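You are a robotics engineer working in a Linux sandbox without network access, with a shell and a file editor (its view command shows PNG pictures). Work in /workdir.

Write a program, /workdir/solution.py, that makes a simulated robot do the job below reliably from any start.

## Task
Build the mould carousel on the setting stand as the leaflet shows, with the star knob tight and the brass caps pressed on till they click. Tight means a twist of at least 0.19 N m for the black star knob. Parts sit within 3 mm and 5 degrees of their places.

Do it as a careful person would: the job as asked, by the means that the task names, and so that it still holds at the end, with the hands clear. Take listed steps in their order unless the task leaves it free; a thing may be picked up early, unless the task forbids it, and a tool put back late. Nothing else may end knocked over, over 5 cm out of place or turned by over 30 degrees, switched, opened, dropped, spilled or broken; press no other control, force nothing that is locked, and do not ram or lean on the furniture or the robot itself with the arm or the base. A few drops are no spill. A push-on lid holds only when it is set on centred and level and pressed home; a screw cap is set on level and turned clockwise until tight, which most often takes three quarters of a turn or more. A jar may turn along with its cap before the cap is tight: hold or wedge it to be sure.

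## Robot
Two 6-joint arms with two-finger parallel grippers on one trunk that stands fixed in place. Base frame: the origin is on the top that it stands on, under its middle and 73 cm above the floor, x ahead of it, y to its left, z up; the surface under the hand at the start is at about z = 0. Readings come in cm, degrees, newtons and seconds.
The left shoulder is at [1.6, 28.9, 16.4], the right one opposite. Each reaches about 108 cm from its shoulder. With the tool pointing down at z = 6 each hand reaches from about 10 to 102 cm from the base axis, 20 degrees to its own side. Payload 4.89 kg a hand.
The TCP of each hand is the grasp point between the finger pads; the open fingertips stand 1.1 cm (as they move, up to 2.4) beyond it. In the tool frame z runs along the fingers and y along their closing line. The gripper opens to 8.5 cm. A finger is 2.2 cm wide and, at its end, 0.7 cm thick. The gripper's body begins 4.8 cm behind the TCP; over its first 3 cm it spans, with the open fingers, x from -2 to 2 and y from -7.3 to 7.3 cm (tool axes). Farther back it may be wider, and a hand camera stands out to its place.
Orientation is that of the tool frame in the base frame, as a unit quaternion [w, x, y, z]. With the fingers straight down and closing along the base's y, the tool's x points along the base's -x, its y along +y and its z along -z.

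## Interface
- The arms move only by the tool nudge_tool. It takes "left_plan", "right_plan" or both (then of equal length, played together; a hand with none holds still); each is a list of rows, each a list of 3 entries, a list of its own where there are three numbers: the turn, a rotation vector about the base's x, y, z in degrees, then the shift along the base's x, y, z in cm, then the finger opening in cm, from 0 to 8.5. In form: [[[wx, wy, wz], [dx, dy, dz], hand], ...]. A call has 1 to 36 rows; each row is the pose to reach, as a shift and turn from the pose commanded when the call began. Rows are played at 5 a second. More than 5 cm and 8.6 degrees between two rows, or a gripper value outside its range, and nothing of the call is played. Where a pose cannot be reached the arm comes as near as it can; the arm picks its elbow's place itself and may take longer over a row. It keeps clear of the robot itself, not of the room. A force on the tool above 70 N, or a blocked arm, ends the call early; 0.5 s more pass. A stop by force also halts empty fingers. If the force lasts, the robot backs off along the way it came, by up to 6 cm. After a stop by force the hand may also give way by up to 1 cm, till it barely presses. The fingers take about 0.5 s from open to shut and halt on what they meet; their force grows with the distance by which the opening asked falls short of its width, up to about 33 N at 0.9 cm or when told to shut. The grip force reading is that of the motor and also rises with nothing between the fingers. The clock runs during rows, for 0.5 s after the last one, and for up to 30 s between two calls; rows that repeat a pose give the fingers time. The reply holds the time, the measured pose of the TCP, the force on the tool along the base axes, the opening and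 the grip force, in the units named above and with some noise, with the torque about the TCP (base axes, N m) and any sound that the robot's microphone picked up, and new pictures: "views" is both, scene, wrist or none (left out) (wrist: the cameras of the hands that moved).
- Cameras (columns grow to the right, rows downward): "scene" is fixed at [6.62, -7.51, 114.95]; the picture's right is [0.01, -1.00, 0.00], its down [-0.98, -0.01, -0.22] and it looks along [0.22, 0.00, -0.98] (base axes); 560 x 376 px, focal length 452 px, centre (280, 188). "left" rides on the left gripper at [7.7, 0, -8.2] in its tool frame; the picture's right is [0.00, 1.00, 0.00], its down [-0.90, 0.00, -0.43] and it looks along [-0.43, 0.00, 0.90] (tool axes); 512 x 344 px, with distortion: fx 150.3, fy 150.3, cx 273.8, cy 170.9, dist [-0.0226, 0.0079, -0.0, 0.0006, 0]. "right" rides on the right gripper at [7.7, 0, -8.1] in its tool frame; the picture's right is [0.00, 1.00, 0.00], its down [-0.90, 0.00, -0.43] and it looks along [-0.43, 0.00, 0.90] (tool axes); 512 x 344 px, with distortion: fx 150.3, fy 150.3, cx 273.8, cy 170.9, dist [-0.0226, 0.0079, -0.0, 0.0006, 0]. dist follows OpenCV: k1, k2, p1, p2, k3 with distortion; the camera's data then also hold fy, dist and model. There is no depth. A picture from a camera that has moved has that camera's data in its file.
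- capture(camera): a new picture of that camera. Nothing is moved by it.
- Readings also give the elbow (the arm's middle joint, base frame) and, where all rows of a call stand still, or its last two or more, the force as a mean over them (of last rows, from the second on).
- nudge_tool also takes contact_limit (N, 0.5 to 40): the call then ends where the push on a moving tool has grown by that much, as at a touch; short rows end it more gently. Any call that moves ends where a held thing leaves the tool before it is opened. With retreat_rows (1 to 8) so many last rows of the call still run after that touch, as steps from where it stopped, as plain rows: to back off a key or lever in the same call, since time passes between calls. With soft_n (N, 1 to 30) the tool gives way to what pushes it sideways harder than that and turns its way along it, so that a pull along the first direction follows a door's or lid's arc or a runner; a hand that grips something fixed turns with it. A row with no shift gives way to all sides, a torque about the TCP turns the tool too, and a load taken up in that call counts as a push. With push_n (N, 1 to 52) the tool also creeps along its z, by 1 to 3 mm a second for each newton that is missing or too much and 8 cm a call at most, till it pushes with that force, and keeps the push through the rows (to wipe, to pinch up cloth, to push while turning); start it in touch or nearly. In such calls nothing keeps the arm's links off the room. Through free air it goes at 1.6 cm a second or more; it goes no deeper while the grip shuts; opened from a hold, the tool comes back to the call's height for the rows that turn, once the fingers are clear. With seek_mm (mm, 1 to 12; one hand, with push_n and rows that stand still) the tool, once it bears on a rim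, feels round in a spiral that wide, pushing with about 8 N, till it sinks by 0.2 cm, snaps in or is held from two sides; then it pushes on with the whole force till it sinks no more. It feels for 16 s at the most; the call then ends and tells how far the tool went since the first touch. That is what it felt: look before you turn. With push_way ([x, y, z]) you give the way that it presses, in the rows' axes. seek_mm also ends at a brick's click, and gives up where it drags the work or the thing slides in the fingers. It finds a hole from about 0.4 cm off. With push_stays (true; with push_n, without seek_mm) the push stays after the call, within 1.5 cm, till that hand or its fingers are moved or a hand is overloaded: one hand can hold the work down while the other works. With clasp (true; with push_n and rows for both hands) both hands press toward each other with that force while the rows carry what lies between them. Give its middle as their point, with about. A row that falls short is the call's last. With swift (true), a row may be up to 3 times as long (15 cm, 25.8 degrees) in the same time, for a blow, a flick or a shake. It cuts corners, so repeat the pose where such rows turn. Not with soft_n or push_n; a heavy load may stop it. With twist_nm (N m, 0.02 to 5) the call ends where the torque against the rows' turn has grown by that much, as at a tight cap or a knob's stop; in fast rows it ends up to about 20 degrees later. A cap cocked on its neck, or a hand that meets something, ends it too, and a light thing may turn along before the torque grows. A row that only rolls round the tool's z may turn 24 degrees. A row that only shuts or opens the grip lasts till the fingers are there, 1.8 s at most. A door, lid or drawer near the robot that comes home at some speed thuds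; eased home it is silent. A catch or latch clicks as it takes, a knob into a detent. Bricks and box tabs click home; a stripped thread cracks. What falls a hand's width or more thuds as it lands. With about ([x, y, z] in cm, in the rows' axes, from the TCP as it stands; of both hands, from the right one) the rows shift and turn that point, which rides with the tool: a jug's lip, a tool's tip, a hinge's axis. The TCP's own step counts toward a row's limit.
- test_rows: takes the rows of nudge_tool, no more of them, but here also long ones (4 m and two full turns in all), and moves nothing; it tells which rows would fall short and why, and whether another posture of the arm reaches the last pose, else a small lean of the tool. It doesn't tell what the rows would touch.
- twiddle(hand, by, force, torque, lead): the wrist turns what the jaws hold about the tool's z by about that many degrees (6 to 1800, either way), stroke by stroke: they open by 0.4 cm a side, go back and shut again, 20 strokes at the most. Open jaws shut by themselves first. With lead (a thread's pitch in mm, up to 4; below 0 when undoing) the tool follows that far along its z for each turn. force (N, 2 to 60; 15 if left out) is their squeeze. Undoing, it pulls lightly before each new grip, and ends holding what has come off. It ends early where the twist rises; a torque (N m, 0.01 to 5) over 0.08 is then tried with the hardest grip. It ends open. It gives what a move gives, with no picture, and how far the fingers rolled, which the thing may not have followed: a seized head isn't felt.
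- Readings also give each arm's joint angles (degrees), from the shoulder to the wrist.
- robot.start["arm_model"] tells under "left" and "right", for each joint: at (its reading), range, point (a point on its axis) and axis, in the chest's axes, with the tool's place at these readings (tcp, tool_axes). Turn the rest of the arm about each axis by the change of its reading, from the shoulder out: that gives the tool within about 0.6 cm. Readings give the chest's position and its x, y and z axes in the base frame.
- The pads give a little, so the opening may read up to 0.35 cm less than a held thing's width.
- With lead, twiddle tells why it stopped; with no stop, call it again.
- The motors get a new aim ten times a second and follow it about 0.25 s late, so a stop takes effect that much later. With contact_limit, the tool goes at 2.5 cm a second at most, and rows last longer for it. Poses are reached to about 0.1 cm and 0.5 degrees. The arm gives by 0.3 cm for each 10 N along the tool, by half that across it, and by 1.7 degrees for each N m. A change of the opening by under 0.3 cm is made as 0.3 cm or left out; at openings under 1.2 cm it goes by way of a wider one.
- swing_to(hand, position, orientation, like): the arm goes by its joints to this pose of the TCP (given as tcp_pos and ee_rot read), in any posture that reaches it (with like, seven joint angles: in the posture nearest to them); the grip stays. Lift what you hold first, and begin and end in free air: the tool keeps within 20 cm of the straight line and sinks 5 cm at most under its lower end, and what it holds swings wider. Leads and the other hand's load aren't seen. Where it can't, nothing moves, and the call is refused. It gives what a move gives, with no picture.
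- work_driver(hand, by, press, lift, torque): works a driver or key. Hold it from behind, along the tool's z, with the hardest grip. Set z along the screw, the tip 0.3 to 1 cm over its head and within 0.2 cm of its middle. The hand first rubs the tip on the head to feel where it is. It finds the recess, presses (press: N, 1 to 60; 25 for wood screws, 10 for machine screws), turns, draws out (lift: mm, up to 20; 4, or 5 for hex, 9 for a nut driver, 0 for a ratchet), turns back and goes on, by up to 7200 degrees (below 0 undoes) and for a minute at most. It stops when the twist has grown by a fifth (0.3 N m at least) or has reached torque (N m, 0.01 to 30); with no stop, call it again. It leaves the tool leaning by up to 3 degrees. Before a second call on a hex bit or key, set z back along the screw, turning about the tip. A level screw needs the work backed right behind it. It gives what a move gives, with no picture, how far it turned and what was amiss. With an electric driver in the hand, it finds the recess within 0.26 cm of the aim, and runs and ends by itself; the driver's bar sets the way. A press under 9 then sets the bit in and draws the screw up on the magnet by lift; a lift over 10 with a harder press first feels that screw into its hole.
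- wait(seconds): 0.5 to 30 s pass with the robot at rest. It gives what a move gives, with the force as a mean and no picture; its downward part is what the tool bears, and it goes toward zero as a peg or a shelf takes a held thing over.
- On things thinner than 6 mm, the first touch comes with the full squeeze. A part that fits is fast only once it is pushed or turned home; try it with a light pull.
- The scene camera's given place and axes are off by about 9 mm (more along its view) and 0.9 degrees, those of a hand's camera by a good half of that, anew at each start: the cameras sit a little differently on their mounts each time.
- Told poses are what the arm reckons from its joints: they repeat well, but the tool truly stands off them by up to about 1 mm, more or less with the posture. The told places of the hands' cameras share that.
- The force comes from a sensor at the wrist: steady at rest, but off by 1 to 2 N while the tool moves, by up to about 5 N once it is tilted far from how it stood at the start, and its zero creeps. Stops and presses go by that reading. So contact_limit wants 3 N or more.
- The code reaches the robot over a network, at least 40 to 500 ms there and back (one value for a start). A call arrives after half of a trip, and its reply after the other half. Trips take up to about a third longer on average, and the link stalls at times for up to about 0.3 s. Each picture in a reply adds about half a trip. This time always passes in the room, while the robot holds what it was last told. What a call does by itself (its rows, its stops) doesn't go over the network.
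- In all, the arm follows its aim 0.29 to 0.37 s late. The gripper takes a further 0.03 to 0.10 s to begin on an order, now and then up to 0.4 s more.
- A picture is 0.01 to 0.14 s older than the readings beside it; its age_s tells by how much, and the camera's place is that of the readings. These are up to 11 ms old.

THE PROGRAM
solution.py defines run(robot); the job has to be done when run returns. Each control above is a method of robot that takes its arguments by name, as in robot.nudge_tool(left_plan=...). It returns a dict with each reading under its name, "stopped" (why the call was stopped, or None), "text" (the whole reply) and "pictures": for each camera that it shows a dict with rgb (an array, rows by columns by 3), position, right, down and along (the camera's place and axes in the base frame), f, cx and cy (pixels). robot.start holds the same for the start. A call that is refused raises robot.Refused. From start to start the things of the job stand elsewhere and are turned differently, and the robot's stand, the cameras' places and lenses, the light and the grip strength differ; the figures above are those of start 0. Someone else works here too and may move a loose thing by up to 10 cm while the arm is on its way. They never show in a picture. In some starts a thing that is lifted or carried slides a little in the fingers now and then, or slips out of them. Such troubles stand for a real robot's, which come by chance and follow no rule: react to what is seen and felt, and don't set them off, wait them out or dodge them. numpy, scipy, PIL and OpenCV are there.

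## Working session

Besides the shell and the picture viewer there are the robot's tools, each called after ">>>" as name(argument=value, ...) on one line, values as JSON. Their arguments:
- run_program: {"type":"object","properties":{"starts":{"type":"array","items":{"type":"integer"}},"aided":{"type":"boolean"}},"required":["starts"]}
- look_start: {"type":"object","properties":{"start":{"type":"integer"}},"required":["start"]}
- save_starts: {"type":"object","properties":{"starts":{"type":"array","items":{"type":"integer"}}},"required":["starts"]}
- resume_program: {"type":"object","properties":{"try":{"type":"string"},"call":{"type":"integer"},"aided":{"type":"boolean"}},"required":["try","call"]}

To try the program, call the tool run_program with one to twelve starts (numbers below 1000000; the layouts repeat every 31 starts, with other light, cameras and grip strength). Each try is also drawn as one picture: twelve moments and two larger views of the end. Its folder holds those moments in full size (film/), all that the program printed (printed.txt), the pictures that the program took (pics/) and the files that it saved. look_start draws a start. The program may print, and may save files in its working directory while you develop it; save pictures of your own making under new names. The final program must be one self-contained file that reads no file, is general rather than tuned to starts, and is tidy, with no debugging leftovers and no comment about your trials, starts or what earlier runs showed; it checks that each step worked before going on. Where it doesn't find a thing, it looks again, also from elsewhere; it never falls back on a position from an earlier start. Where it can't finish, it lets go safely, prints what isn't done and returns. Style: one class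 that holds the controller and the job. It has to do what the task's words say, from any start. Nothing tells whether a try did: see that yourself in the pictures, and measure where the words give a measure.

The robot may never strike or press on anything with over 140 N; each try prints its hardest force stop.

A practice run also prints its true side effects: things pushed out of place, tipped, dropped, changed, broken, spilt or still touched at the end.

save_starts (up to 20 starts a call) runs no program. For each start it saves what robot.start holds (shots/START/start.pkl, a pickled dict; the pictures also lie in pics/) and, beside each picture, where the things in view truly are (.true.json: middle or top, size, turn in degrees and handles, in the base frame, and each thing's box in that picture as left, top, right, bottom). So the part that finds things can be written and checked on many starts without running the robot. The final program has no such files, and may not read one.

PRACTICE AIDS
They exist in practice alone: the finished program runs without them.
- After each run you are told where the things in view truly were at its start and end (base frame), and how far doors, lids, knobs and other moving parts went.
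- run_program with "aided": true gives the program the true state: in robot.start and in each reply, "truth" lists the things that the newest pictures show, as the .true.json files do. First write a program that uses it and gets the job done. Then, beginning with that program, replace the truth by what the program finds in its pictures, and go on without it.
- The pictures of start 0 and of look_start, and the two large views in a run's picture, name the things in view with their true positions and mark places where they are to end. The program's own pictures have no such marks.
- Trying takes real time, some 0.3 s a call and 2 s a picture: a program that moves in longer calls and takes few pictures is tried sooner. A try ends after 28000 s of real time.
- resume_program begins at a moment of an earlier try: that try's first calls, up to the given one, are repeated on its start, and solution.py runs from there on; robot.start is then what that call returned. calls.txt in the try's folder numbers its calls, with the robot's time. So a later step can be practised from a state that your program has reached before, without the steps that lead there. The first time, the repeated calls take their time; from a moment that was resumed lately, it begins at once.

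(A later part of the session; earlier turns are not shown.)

```bash
cd /workdir && cat src/i_fit.py final_tail.py dev1.py dev_tail.py
```

```text
    # ------------------------------------------------------------------ fitting

    def seat(self, hand, kind, pin):
        """Where a part's foot belongs, as this arm reckons places."""
        place = self.spindle[hand] + PARTS[kind].seat * UP
        return place if pin is None else place + PIN_CIRCLE * self.heading(self.plate().yaw + FIFTHS[pin])

    def plate(self):
        """The plate once it is fitted, else None."""
        return next((thing for thing in self.fitted if thing.kind == "plate"), None)

    def best_seating(self, hand, kind, pin, offset, own_axes):
        """Cost, TCP and tool axes of the best way to hold a part as low on its seat as the palm allows."""
        yaws = self.stand.index + 36 + FIFTHS if kind == "plate" else np.arange(0, 360, 7.5)
        axes = self.turn(yaws[:, None] * UP) @ own_axes.T
        tcp = self.seat(hand, kind, pin) - axes @ offset
        if pin is None:
            tcp[:, 2] = np.maximum(tcp[:, 2], STUD_TOP + 0.4 - PALM)
        above = self.entry(kind) + HOVER - PARTS[kind].seat
        under = [thing for thing in self.fitted if kind == "cap" and thing.kind == "cup" and thing.pin == pin]
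        cost = self.rate(hand, tcp, axes, PARTS[kind].width + 1.2, np.linspace(0.4 * UP, above * UP, 4), under)
        return cost.min(), tcp[cost.argmin()], axes[cost.argmin()]

    @staticmethod
    def entry(kind):
        """The height of the tip that a part is slid over."""
        return PARTS["plate"].seat + PIN_HEIGHT if COUNTS[kind] > 1 else STUD_TOP

    def fetch(self, kind, pin):
        """Takes a part from straight above, by a hand that can fit it; moves or rights it first if need be."""
        upright = self.tool(0.0)
        fitters = {hand: self.best_seating(hand, kind, pin, self.grip_point(kind, upright), upright.T)[0]
                   for hand in HANDS}
        if np.isinf(min(fitters.values())):
            raise Setback(f"neither hand has room to fit the {kind}")
        for _ in range(7):
            self.settle_doubts()
            ways = []
            for thing in self.loose:
                for hand in HANDS if thing.kind == kind and thing.votes > 0 and not thing.doubtful else ():
                    extra = 0.5 * self.parked(hand)
                    direct = np.inf if thing.tilt else self.best_grip(hand, thing, False).cost + fitters[hand]
                    ways.append((direct + extra, hand, thing, False))
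                    if direct > 7:
                        ways.append((self.best_grip(hand, thing, True).cost + 8 + extra, hand, thing, True))
            if not ways:
                raise Setback(f"no loose {kind} is to be seen")
            cost, hand, thing, leaning = min(ways, key=lambda way: way[0])
            if np.isinf(cost):
                self.make_room(thing)
                continue
            self.take(hand, thing, leaning)
            if not leaning:
                return
            self.set_aside(min(fitters, key=fitters.get))
        raise Setback(f"the {kind} could not be taken from above")

    def make_room(self, thing):
        """Looks closer at what hems a part in, then plans nearer to the robot's links, at last pushes the part out."""
        for picture in () if self.overhung(thing) else self.circle(self.looker(thing.place), thing.place, STUD_TOP + 6):
            self.carve(picture)
            self.notice(picture, [thing.kind])
        if not any(thing is other for other in self.loose):
            return
        for leeway in np.arange(0, 1.7, 0.15):
            self.leeway = leeway
            if any(np.isfinite(self.best_grip(hand, thing, True).cost) for hand in HANDS):
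                return
        self.shove(thing)

    def carry(self, pin):
        """Carries the held part over its seat, with the hand turned as suits the seat."""
        hand, kind = self.held.hand, self.held.thing.kind
        cost, _, axes = self.best_seating(hand, kind, pin, self.held.offset, self.held.axes)
        if np.isinf(cost):
            raise Setback(f"no room to fit the {kind}")
        self.held.seating, self.clicked = axes, False
        self.hover(pin)

    def hover(self, pin):
        hand, kind, axes = self.held.hand, self.held.thing.kind, self.held.seating
        over = self.seat(hand, kind, pin) * [1, 1, 0] + (self.entry(kind) + HOVER) * UP
        self.travel(hand, over - axes @ self.held.offset, axes)
        self.twist_zero = self.slide(hand, (0, 0, 0), rest=2)[hand + "_torque"][2]

    def fasten(self, pin):
        """Makes the held part fast on its seat, if it is of such a kind, and lets go of it."""
        hand, kind = self.held.hand, self.held.thing.kind
        if kind == "knob":
            self.screw_knob()
        if kind == "cap":
            self.press_cap()
            self.centre_plate(pin)
        thing = self.let_go(self.entry(kind) + HOVER - self.foot()[2])
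        if kind == "plate":
            thing.yaw -= (thing.yaw - self.stand.index) % 72 - 36
        thing.place, thing.pin = self.seat(hand, kind, pin), pin
        self.fitted.append(thing)
        self.note("seen", kind, self.take_picture(hand).camera)

    def aim(self, pin):
        """Looks where the held part's seat is, since the plate has play."""
        hand, kind, picture = self.held.hand, self.held.thing.kind, self.check_hold()
        if pin is None:
            return self.seat(hand, kind, pin)
        place, yaw = self.fit_resting(
            [picture], "carousel", self.seat(hand, "plate", None), self.plate().yaw, 0.25, 4.5)
        self.note("aim", place - self.spindle[hand], (yaw - self.plate().yaw + 180) % 360 - 180)
        place += PIN_CIRCLE * self.heading(yaw + FIFTHS[pin]) - self.held.aside * self.pose(hand)[1][:, 1]
        return np.append(place[:2], PARTS[kind].seat)

    def slide_on(self, pin):
        """Lowers the held part over its pin or the spindle as far as it goes, feeling for the way if need be."""
        hand, kind, axes = self.held.hand, self.held.thing.kind, self.held.seating
        for width in (4, 7):
            seat = self.aim(pin)
            lowest = max(seat[2], self.entry(kind) + 0.4 - PALM - self.held.offset[2])
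            home = {"knob": STUD_TOP + 0.15, "cap": seat[2] + 0.4}.get(kind, lowest + 0.2)
            self.go(hand, seat * [1, 1, 0] + (self.entry(kind) + 0.8) * UP - axes @ self.held.offset, axes, 0.04)
            for force in (5, 10):
                if force > 5 and self.foot()[2] > max(home, self.entry(kind) - 0.25):
                    self.push(hand, 4, seek_mm=width + 1)
                    self.note("seek", self.foot() - seat, "gently")
                if self.foot()[2] > home:
                    self.lower(hand, self.foot()[2] - max(lowest - 0.1, home - 0.35), force)
                    self.note("down", self.foot() - seat)
            for attempt in range(6):
                before = self.foot()[2]
                if before > home or kind == "knob":
                    self.push(hand, 9, seek_mm=width)
                    self.note("seek", self.foot() - seat)
                if kind == "plate" and home < self.foot()[2] < INDEX_TOP + 0.3:
                    self.feel_for_index(home)
                if not self.gripping(hand, kind):
                    raise Setback(f"the {kind} has left the fingers")
                if self.foot()[2] < home:
                    return
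                if self.foot()[2] > self.entry(kind) - 0.3 or (attempt and self.foot()[2] > before - 0.25):
                    break
            self.slide(hand, (self.entry(kind) + HOVER - self.foot()[2]) * UP, step=1.0, contact_limit=20)
        raise Setback(f"the {kind} does not slide on")

    def feel_for_index(self, home):
        """Turns the plate to and fro on the red pin till one of its holes drops over it."""
        for turn in (4, -8, 13, -18):
            rows = [(share * turn * UP, (0, 0, 0)) for share in np.linspace(0, 1, 2 * abs(turn) + 1)[1:]]
            self.play(self.held.hand, rows, push_n=5, twist_nm=0.15)
            self.note("index", self.foot())
            if self.foot()[2] < INDEX_TOP - 0.7:
                self.push(self.held.hand, 7)
            if self.foot()[2] < home:
                return

    def free_roll(self, hand, way):
        """How far the wrist can roll this way (1 is anticlockwise), in whole sixths of a turn."""
        tcp, axes = self.pose(hand)
        rolled = self.turn(way * np.arange(15, 241, 15.0)[:, None] * UP) @ axes
        joints = self.joints_for(hand, np.tile(tcp, (len(rolled), 1)), rolled)
        free = (self.clearance(hand, joints, PARTS["knob"].width + 1.4) > 0) & (np.abs(joints[:, 5]) < 2.6)
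        return 60 * (np.logical_and.accumulate(free).sum() // 4)

    def screw_knob(self):
        """Runs the knob down its thread stroke by stroke, then tightens it in small steps."""
        hand, width = self.held.hand, PARTS["knob"].width
        start, turned = self.foot()[2], 0
        while True:
            if turned > 360 * 12:
                raise Setback("the knob does not come tight")
            stroke = self.free_roll(hand, -1)
            if stroke:
                rows = [(-angle * UP, (0, 0, 0)) for angle in np.arange(7.5, stroke + 1, 7.5)]
                before = self.pose(hand)[1]
                if self.play(hand, rows, push_n=5, twist_nm=0.11)["stopped"]:
                    if self.tighten_knob():
                        self.note("tight", turned, start, self.foot())
                        return
                    stroke = -self.turn_between(before, self.pose(hand)[1])[2] % 360
                turned += stroke
                self.note("stroke", turned, self.foot(), self.readings[hand + "_torque"][2])
            if not self.gripping(hand, "knob"):
                raise Setback("the knob has left the fingers")
            foot = max(min(start, STUD_TOP) - THREAD_PITCH * turned / 360, PARTS["knob"].seat)
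            self.set_fingers(hand, width + 1.4)
            back = self.free_roll(hand, 1)
            axes = self.tool(self.yaw_of(self.pose(hand)[1]) + back)
            if back:
                self.play(hand, [(angle * UP, (0, 0, 0)) for angle in np.arange(20, back + 1, 20.0)])
            self.held.offset = self.grip_point("knob", axes)
            self.go(hand, self.spindle[hand] + foot * UP - axes @ self.held.offset, axes, 0.05)
            self.set_fingers(hand, width - 1.3)

    def tighten_knob(self):
        """Turns on in small steps while the knob resists; tells whether the twist was reached."""
        hand = self.held.hand
        for _ in range(10):
            twist = self.slide(hand, (0, 0, 0), rest=3)[hand + "_torque"][2] - self.twist_zero
            self.note("twist", twist)
            if twist > KNOB_TWIST:
                return True
            self.slide(hand, (0, 0, 0), -3 * UP)
        return False

    def press_cap(self):
        """Presses the held cap till it clicks, or till it withstands a light pull."""
        for force in (24, 34):
            self.push(self.held.hand, force)
            self.note("press", self.foot(), self.clicked)
            if self.clicked:
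                return
        if not self.holds_fast():
            raise Setback("the cap does not click")

    def centre_plate(self, pin):
        """Turns the plate, by the cap in the fingers, to the middle of its play on the red pin."""
        hand, along = self.held.hand, self.heading(self.plate().yaw + FIFTHS[pin] + 90)
        self.push(hand, 3)
        for _ in range(3):
            off = (self.seat(hand, "cap", pin) - self.foot()) @ along
            self.note("centre", off)
            if abs(off) < 0.06 or self.slide(hand, off * along, contact_limit=8)["stopped"]:
                return

    def holds_fast(self):
        """Tries the held part with a light pull, which takes it off its seat if it is loose."""
        hand, rise = self.held.hand, self.entry(self.held.thing.kind) + HOVER - self.foot()[2]
        self.slide(hand, 0.1 * UP, rest=2)
        return rise > 1 and bool(self.slide(hand, rise * UP, step=0.2, contact_limit=6)["stopped"])

    def clear_stand(self):
        """Moves away the parts that the plate would overhang."""
        for _ in range(12):
            self.settle_doubts()
            near = [thing for thing in self.loose if thing.kind != "plate" and thing.votes > 0 and not thing.doubtful
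                    and np.linalg.norm(thing.place - self.stand.place) < CLEAR_RADIUS]
            ways = [(self.best_grip(hand, thing, True).cost + 1.5 * self.parked(hand), hand, thing)
                    for thing in near for hand in HANDS]
            if not ways:
                return
            cost, hand, thing = min(ways, key=lambda way: way[0])
            if np.isinf(cost):
                self.make_room(thing)
                continue
            self.take(hand, thing, True)
            self.set_aside(min(HANDS, key=lambda one: np.linalg.norm(self.stand.place - SHOULDER * MIRROR[one])
                               - 10 * (one == hand)))

    # ------------------------------------------------------------------ the job

    def find_on_seat(self, pin):
        """Tells whether the part that left the fingers has slid onto its seat, and if so takes hold of it again."""
        hand, kind, axes = self.held.hand, self.held.thing.kind, self.held.seating
        part, seat = PARTS[kind], self.seat(hand, kind, pin)
        self.held.offset = self.grip_point(kind, axes)
        self.hover(pin)
        if kind == "collar":
            picture = self.take_picture(hand)
            face = self.project(picture, self.face(SimpleNamespace(kind=kind, place=seat, yaw=0.0, tilt=0)))
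            return self.sample(self.coloured(picture, kind), face).mean() > 0.7
        if not self.lower(hand, self.foot()[2] - seat[2] - {"knob": 0.6}.get(kind, 0.1)):
            self.set_fingers(hand, part.width - 1.3)
            if self.gripping(hand, kind):
                return True
            self.set_fingers(hand, part.width + 1.2)
        self.slide(hand, (self.entry(kind) + HOVER - self.foot()[2]) * UP, step=2.0)
        return False

    def recover(self, kind, pin):
        """After a setback: puts down what is held or looks for what is lost; tells whether it is on its seat."""
        if self.trying is not None:
            self.failed_poses.append(self.trying)
            self.trying = None
        had_hold = self.held is not None
        if had_hold:
            hand, kind, self.last_seen = self.held.hand, self.held.thing.kind, self.foot()
            near_seat = self.held.seating is not None and np.linalg.norm(
                (self.foot() - self.seat(hand, kind, pin))[:2]) < 6
            if self.gripping(hand, kind):
                if near_seat and self.holds_fast():
                    return True
                self.set_aside(hand)
                return False
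            self.set_fingers(hand, PARTS[kind].width + 1.2)
            if near_seat and self.find_on_seat(pin):
                return True
            self.held = None
        if had_hold or self.missing(kind) > 0:
            if not self.search(kind, self.stand.place if self.last_seen is None else self.last_seen):
                self.stir(kind)
        return False

    def stir(self, kind):
        """Pushes at a thing that is much like the lost part but fits none of its poses, as when it leans on another."""
        odd = [thing for thing in self.loose
               if thing.kind == kind and self.misfit(thing) and not self.amid_fixtures(thing)]
        self.misfits = []
        if odd:
            self.shove(odd[0])

    def step(self, kind, pin):
        """Fits one part, trying anew after each setback."""
        setback, self.leeway, self.misfits = None, 0.0, []
        for _ in range(20):
            try:
                if not (setback and self.recover(kind, pin)):
                    if kind == "plate":
                        self.clear_stand()
                    self.fetch(kind, pin)
                    self.carry(pin)
                    self.slide_on(pin)
                self.fasten(pin)
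                return
            except Setback as error:
                self.note("SETBACK", str(error))
                setback = error
        raise setback

    def put_down(self):
        """Lets go safely of what is still held: on its pin, on a free spot, or on what is right under it."""
        hand, kind = self.held.hand, self.held.thing.kind
        threaded = self.held.seating is not None and self.foot()[2] < self.entry(kind) + 0.2
        if self.gripping(hand, kind) and not threaded:
            with suppress(Setback):
                return self.set_aside(hand)
            self.lower(hand, self.foot()[2])
        self.let_go(self.rise(kind) + 4)

    def build(self):
        """Does the job, leaves the hands clear and tells how far it got."""
        try:
            self.survey()
            for kind, pin in STEPS:
                self.step(kind, pin)
            print("The carousel is built: the knob is tight and all five caps are pressed on.")
        except Setback as error:
            undone = Counter(kind for kind, _ in STEPS[len(self.fitted):])
            print(f"Stopped: {error}. Not fitted:", ", ".join(f"{count} x {kind}" for kind, count in undone.items()))
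        finally:
            if self.held is not None:
                with suppress(Setback):
                    self.put_down()
            for hand in HANDS:
                with suppress(Setback):
                    self.park(hand)


def run(robot):
    CarouselBuilder(robot).build()

    def note(self, *a):
        self.robot.log.append(('note', a, {}))

class Dev(CarouselBuilder):
    armed = due = False
    def keep(self, i):
        import pickle
        pickle.dump({k: v for k, v in vars(self).items() if k not in ('robot', 'readings')}, open(f'state{i}.pkl', 'wb'))
        self.robot.log.append(('step', (i, STEPS[min(i, 19)], sum(n not in ('note', 'step', 'start') for n, _, _ in self.robot.log)), {}))
    def survey(self):
        import pickle
        if RESUME: vars(self).update(pickle.load(open(f'/workdir/runs/{RESUME[0]}/state{RESUME[1]}.pkl', 'rb')))
        else: super().survey()
        self.rng = getattr(self, 'rng', None) or np.random.default_rng(int(abs(self.stand.place[0]) * 1e6))
    def step(self, kind, pin):
        i = STEPS.index((kind, pin))
        if i < len(self.fitted) or i >= LAST: return
        self.keep(i); self.due = self.rng.uniform() < RATE * (2 if i < 5 else 1)
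        super().step(kind, pin)
        if i == LAST - 1: self.keep(LAST)
    def hover(self, pin):
        self.armed, self.due = self.due, False
        super().hover(pin)
    def play(self, hand, rows, **o):
        if not (self.armed and self.held and self.held.hand == hand): return super().play(hand, rows, **o)
        self.armed = False
        k = int(self.rng.uniform(LO, HI) * len(rows)); w = self.opening[hand]
        plan = [[list(map(float, t)), list(map(float, s)), w + 2.8 * (i >= k - 1)] for i, (t, s) in enumerate(rows[:k + 2])]
        self.readings = self.robot.nudge_tool(**{hand + '_plan': plan}, views='none')
        self.readings = self.robot.nudge_tool(**{hand + '_plan': [[[0, 0, 0], [0, 0, 0], w]] * 2}, views='none')
        self.note('STAGED', self.held.thing.kind, self.foot() - self.stand.place)
        raise Setback('staged drop')
def run(robot):
    import traceback
    robot = _Log(robot)
    try: Dev(robot).build()
    except Exception: print(traceback.format_exc()[-600:])
    finally: robot.save()
RESUME = None
LAST = 20
RATE, LO, HI = 0.0, 0.15, 0.95

class _Log:
    def __init__(s, robot):
        s._r = robot; s.start = robot.start; s.Refused = robot.Refused; s.log = [('start', {}, robot.start)]
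    def __getattr__(s, n):
        f = getattr(s._r, n)
        def call(**k):
            r = f(**k); s.log.append((n, k, r)); return r
        return call
    def save(s):
        import pickle; pickle.dump(s.log, open('log.pkl', 'wb'))
```

```bash
cd /workdir && cat src/g_world.py
```

```text
    # ------------------------------------------------------------------ what stands where

    @staticmethod
    def group(sightings, within):
        """Sorts sightings into lists that each show one thing, the nearest sighting first."""
        groups = []
        for sighting in sorted(sightings, key=lambda one: one.distance):
            for group in groups:
                if group[0].kind == sighting.kind and np.linalg.norm(group[0].place - sighting.place) < within:
                    group.append(sighting)
                    break
            else:
                groups.append([sighting])
        return groups

    def calibrate(self, hand, sightings):
        """Finds how a camera sits on its mount, from the same parts seen in many of its pictures."""
        sightings = [one for one in sightings if one.picture.camera == hand]
        for within in (2.6, 1.2, 0.6):
            for one in sightings:
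                one.pixel = self.project(one.picture, one.place + PARTS[one.kind].height * UP)
            groups = [group for group in self.group(sightings, within)
                      if len(group) > 1 and PARTS[group[0].kind].bore]
            heights = [PARTS[group[0].kind].height for group in groups]

            def misfit(values):
                tops = np.column_stack([values[6:].reshape(-1, 2), heights])
                return np.concatenate([0.3 * values[:6]] + [
                    self.project(one.picture, top, values[:6]) - one.pixel
                    for group, top in zip(groups, tops) for one in group])

            first = np.concatenate([self.mount[hand]] + [group[0].place[:2] for group in groups])
            self.mount[hand] = least_squares(misfit, first, loss="cauchy", f_scale=within / 3, max_nfev=20).x[:6]
            for one in sightings:
                place = self.back_project(one.picture, one.pixel, PARTS[one.kind].height)[0] * [1, 1, 0]
                one.place = self.fit_resting([one.picture], one.kind, place, one.yaw, 0.25)[0]

    def find_leaflet(self, pictures):
        """Place and yaw of the leaflet that leans behind the stand, or None."""
        slope = np.radians(LEAFLET_SLOPE)
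        rise = np.array([np.cos(slope), 0, np.sin(slope)])
        half = LEAFLET_WIDTH / 2
        rim = np.array([[0, y, 0] for y in np.linspace(-half + 1, half - 1, 12)]
                       + [length * rise + [0, y, 0] for y in (-half, half) for length in np.arange(2, 24, 4)])
        inward = np.array([rise] * 12 + [[0, 1, 0]] * 6 + [[0, -1, 0]] * 6)
        x, y, yaw = (v.ravel() for v in np.meshgrid(
            np.arange(6, 30, 1.0), np.arange(-16, 17, 1.0), np.arange(-15, 16, 3.0)))
        places, frames = self.stand.place + np.column_stack([x, y, 0 * x]), self.turn(yaw[:, None] * UP)
        score = 0.0
        for picture in pictures:
            paper = ~picture.table & picture.clear & (picture.tone.mean(2) > np.median(picture.tone))
            inner, outer = (self.project(picture, places[:, None] + (rim + side * inward) @ frames.transpose(0, 2, 1))
                            for side in (1.0, -1.0))
            score += (self.sample(paper, inner) * self.sample(picture.table, outer)).sum(1)
        if score.max() < 20:
            return None
        place, yaw = self.fit_resting(pictures, "leaflet", places[score.argmax()], yaw[score.argmax()], 1.0, 3.0)
        return SimpleNamespace(place=place, yaw=yaw)

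    def carve(self, picture):
        """Strikes out the space through which the picture shows the bare table."""
        points = self.unseen_origin + np.argwhere(self.unseen)
        rays = points - self.camera_pose(picture)[0]
        lengths = np.linalg.norm(rays, axis=1)
        bare = ndimage.binary_closing(picture.table, np.ones((2, 2))) & picture.clear
        gap = self.sample(ndimage.distance_transform_edt(bare), self.project(picture, points))
        self.unseen[self.unseen] = (gap < 1 + 0.55 * picture.focal[0] / lengths) | (rays[:, 2] > -0.35 * lengths)

    def map_clutter(self):
        """Whatever may stand on the table and is neither a part nor the stand, the leaflet or the robot."""
        ground = self.unseen_origin + np.insert(np.indices(self.unseen.shape[:2]), 2, 0, 0).transpose(1, 2, 0)
        known = [(*SHOULDER[:2] * MIRROR[hand][:2], 15) for hand in HANDS] + [(0, 0, 11)]
        known += [(*self.middle(thing)[:2], self.extent(thing)[0] + 1.8) for thing in self.loose + [self.stand]]
        self.unseen[self.room_distance(ground) < 2.5] = False
        for x, y, radius in known:
            self.unseen[np.hypot(ground[..., 0] - x, ground[..., 1] - y) < radius] = False
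        self.unseen = np.logical_and.accumulate(self.unseen, axis=2)
        self.clutter = cKDTree(np.vstack([self.unseen_origin + np.argwhere(self.unseen), -99 * UP]))

    def amid_fixtures(self, thing):
        """Whether a thing is where the survey showed neither the table nor a part, and so is likely no part."""
        footprint = self.middle(thing) + np.multiply.outer([0.8, 1.7], self.heading(np.arange(0, 360, 30.0)))
        return self.sample(self.fixtures.T, (footprint - self.unseen_origin)[..., :2]).mean() > 0.65

    def posts(self, ignore=()):
        """Upright cylinders (x, y, radius, bottom, top) that cover the parts and the stand above its foot."""
        x, y, _ = self.stand.place
        index_pin = self.stand.place + INDEX_CIRCLE * self.heading(self.stand.index)
        posts = [(x, y, DISC_RADIUS, 0, DISC_TOP), (x, y, SPINDLE_RADIUS, 0, SPINDLE_TOP),
                 (x, y, STUD_RADIUS, 0, STUD_TOP), (*index_pin[:2], 0.25, 0, INDEX_TOP)]
        for thing in self.loose + self.fitted:
            if any(thing is other for other in ignore):
                continue
            x, y, bottom = self.middle(thing)
            radius, height = self.extent(thing)
            if thing.kind == "cup" and not thing.tilt:
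                posts.append((x, y, (radius + PARTS["cup"].top) / 2, bottom, bottom + height))
                height /= 2
            posts.append((x, y, radius, bottom, bottom + height))
            if thing.kind == "plate":
                posts.append((x, y, HUB_RADIUS, bottom, bottom + HUB_HEIGHT))
                posts += [(*pin[:2], PIN_RADIUS, bottom, bottom + PIN_HEIGHT)
                          for pin in thing.place + PIN_CIRCLE * self.heading(thing.yaw + FIFTHS)]
        return posts

    def by_plate(self, thing):
        """Whether a loose part is on or under the fitted plate."""
        away = np.hypot(*(self.middle(thing) - self.stand.place)[:2])
        return self.plate() is not None and away < PARTS["plate"].foot + self.extent(thing)[0]

    def overhung(self, thing):
        return self.by_plate(thing) and self.middle(thing)[2] < PARTS["plate"].seat

    def notice(self, picture, lost=()):
        """Brings the list of loose parts up to date with a picture; gives the parts that it shows."""
        shown = []
        kinds = [kind for kind in COUNTS if sum(thing.kind == kind for thing in self.fitted) < COUNTS[kind]]
        for seen in self.spot(picture, kinds, lost):
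            if self.misfit(seen) or (self.amid_fixtures(seen) and (seen.tilt or seen.kind not in self.overlooked)):
                continue
            near = [thing for thing in self.loose if thing.kind == seen.kind
                    and np.linalg.norm(self.middle(thing) - self.middle(seen)) < 1.6 * PARTS[thing.kind].foot]
            thing = near[0] if near else SimpleNamespace(kind=seen.kind, votes=0, tilt=None)
            if not near:
                self.loose.append(thing)
            if thing.tilt != seen.tilt or thing.votes <= 0:
                thing.tilt, thing.distance, thing.doubtful = seen.tilt, np.inf, True
            if (seen.distance < max(thing.distance, 22)
                    or np.linalg.norm(thing.place - seen.place) > 0.025 * seen.distance):
                thing.place, thing.yaw, thing.distance = seen.place, seen.yaw, seen.distance
            thing.votes = max(thing.votes, 0) + (2 if seen.distance < 27 else 1)
            shown.append(thing)
        self.loose = [thing for thing in self.loose
                      if any(thing is other for other in shown) or not self.gone(picture, thing)]
        self.map_clutter()
        return shown

    def doubt(self, thing):
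        """Notes that a part has not turned out to be as it was seen."""
        self.misfits.append((thing.kind, self.middle(thing)))
        thing.doubtful = True
        if self.misfit(thing):
            thing.votes, thing.doubtful = 0, False

    def misfit(self, thing):
        """Whether such a part at this place has been in doubt too often to be believed."""
        return sum(kind == thing.kind and np.linalg.norm(spot - self.middle(thing)) < 2.5
                   for kind, spot in self.misfits) > 2

    def gone(self, picture, thing):
        """Whether the picture shows bare table where this part was."""
        return self.sample(picture.table & picture.clear, self.project(picture, self.face(thing))).mean() > 0.6

    def find_index_pin(self, pictures):
        """The direction from the spindle to the red pin, which stands square to the stand's foot."""
        angles = self.stand.yaw + np.arange(0, 360, 45.0)
        points = (self.stand.place + INDEX_CIRCLE * self.heading(angles)[:, None]
                  + np.linspace(DISC_TOP + 0.4, INDEX_TOP - 0.2, 5)[:, None] * UP)
        redness = sum(self.sample(-(picture.green + picture.blue / 2) * picture.clear,
                                  self.project(picture, points)).mean(1) for picture in pictures)
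        return angles[redness.argmax()]

    def gather(self, sightings):
        """Takes the stand and the loose parts from the sightings of many pictures."""
        things = [SimpleNamespace(kind=group[0].kind, place=np.median([one.place for one in group[:5]], 0),
                                  yaw=group[0].yaw, tilt=0, distance=group[0].distance, votes=len(group),
                                  doubtful=len(group) < 3)
                  for group in self.group(sightings, 1.5)]
        things.sort(key=lambda thing: -thing.votes)
        self.loose = []
        for thing in things:
            if thing.kind == "stand":
                self.stand = self.stand or SimpleNamespace(**vars(thing), index=0.0)
            elif self.missing(thing.kind) > 0:
                if all(np.linalg.norm(thing.place - other.place) > 2.2 for other in self.loose):
                    self.loose.append(thing)

    def missing(self, kind):
        return COUNTS[kind] - sum(thing.kind == kind and thing.votes > 0 for thing in self.loose + self.fitted)

    def survey(self):
        """Looks over the whole table from above, then at the stand from close by with each hand."""
        pictures = [self.prepare(hand, self.robot.start["pictures"][hand]) for hand in HANDS]
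        self.find_walls(pictures)
        sightings = []
        for shift, turn in ((0, 0), (6, 120), (-6, 240)):
            for hand, x, from_wall, yaw in SURVEY_VIEWS:
                y = self.side_wall + from_wall if from_wall else SHOULDER[1] + 14
                picture = self.go_and_look(hand, [x + shift, y + shift], yaw + turn, UNSURVEYED_HEIGHT + 5)
                if picture:
                    pictures.append(picture)
                    sightings += self.spot(picture, PARTS)
            for hand in HANDS:
                self.calibrate(hand, sightings)
            self.gather(sightings)
            if self.stand:
                break
        else:
            raise Setback("the setting stand was not found")
        self.find_walls(pictures)
        self.leaflet = self.find_leaflet(pictures[2:])
        self.unseen_origin = np.array([-2, self.side_wall + 1, 0.6])
        self.unseen = np.ones((int(self.back_wall + 2), int(90 - self.side_wall), int(UNSURVEYED_HEIGHT)), bool)
        for picture in pictures:
            self.carve(picture)
        self.map_clutter()
        close = {}
        for hand in HANDS:
            close[hand] = self.circle(hand, self.stand.place, STUD_TOP + 6)
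            sightings += [one for picture in close[hand] for one in self.spot(picture, COUNTS)]
            self.calibrate(hand, sightings)
        self.gather(sightings)
        for hand in HANDS:
            self.spindle[hand], self.stand.yaw = self.fit_resting(
                close[hand], "stand", self.stand.place, self.stand.yaw, 0.6, 3.0)
        self.stand.place = np.mean(list(self.spindle.values()), 0)
        self.stand.index = self.find_index_pin(close["left"] + close["right"])
        self.map_clutter()
        self.fixtures = self.unseen[..., 0].copy()
        self.overlooked = {kind for kind in COUNTS if self.missing(kind) > 0}

    def circle(self, hand, spot, height):
        """Pictures of a spot from three sides, so that the camera's errors cancel."""
        pictures = [self.go_and_look(hand, spot, yaw, height) for yaw in (-120, 0, 120)]
        return [picture for picture in pictures if picture]

    def looker(self, spot):
        """The hand that is best placed to look at a spot."""
        axes = self.tool(np.arange(0, 360, 45.0))

        def cost(hand):
            over_it = self.joints_for(hand, np.tile([*spot[:2], 18], (len(axes), 1)), axes)
            return (12 * self.parked(hand) + 30 * (self.clearance(hand, over_it, 8.5).max() < 1)
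                    + abs(np.linalg.norm(spot[:2] - (SHOULDER * MIRROR[hand])[:2]) - 55))

        return min(HANDS, key=cost)

    def examine(self, thing):
        """Finds from three sides whether a part is there, and whether it stands, lies or is upside down."""
        kind, spot = thing.kind, self.middle(thing)
        pictures = self.circle(self.looker(spot), spot, spot[2] + PARTS[kind].hold + self.rise(kind) + 5)
        pictures = [picture for picture in pictures if not self.hidden(picture, spot, kind)
                    and self.sample(picture.clear, self.project(picture, spot + UP)) > 0.5]
        for _ in range(2):
            fits = [self.settle(pictures, kind, spot, tilt) for tilt in [0, *FALLEN.get(kind, ())]]
            best = max(fits, key=lambda seen: self.likeness(pictures, seen))
            if np.linalg.norm(self.middle(best) - spot) < 0.6:
                break
            spot = self.middle(best)
        agreeing = sum(self.looks_like(picture, best, not self.amid_fixtures(best)) for picture in pictures)
        rivals = [self.settle(pictures, other.kind, self.middle(other), other.tilt, [other.yaw])
                  for other in self.loose if other.kind != kind and np.linalg.norm(self.middle(other) - spot) < 2.5]
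        sure = 2 * agreeing >= max(len(pictures), 1) and all(
            self.likeness(pictures, rival) < self.likeness(pictures, best) for rival in rivals)
        vars(thing).update(vars(best), distance=20.0, doubtful=False, votes=4 * sure)
        if not sure:
            self.misfits.append((kind, spot))
        self.note("examined", kind, thing.place, thing.yaw, thing.tilt, agreeing, len(pictures), np.array([self.likeness(pictures, seen) for seen in fits]))

    def settle_doubts(self):
        """Examines the doubtful parts, as long as some of their kind are not accounted for."""
        for thing in sorted(self.loose, key=lambda one: -one.votes):
            if thing.doubtful and COUNTS[thing.kind] > sum(
                    one.kind == thing.kind and one.votes > 0 and not one.doubtful for one in self.loose + self.fitted):
                if self.overhung(thing):
                    thing.doubtful = False
                else:
                    self.examine(thing)
        sure = [thing for thing in self.loose if thing.votes > 0 and not thing.doubtful]
        self.loose = sure + [thing for thing in self.loose if not self.by_plate(thing) and all(
            np.linalg.norm(self.middle(thing) - self.middle(one)) > self.extent(one)[0] + 1 for one in sure)]

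    def search(self, kind, near):
        """Looks round a place, under the plate and all over the table; tells whether one more such part is known."""
        missing = self.missing(kind)
        xs, ys = np.arange(8, self.back_wall, 24), np.arange(self.side_wall + 12, self.stand.place[1] + 55, 24)
        spots = np.stack(np.meshgrid(xs, ys), -1).reshape(-1, 2)
        views = [(spot, self.random.uniform(0, 360), 21) for spot in spots]
        views += [(self.stand.place[:2] + 19 * self.heading(angle)[:2], angle + self.random.choice([-115, 115]), 10)
                  for angle in np.arange(0, 360, 60) + self.random.uniform(0, 60)]
        views.sort(key=lambda view: np.linalg.norm(view[0] - near[:2]))
        first = self.random.uniform(0, 120)
        for spot, yaw, height in [(near[:2], first + turn, 21) for turn in (0, 120, 240)] + views:
            picture = self.go_and_look(self.looker(spot), spot, yaw, height)
            if picture:
                self.carve(picture)
                self.notice(picture, [kind])
            missing = max(missing, self.missing(kind))
            if self.missing(kind) < missing:
                return True
        self.overlooked.add(kind)
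        return False
```

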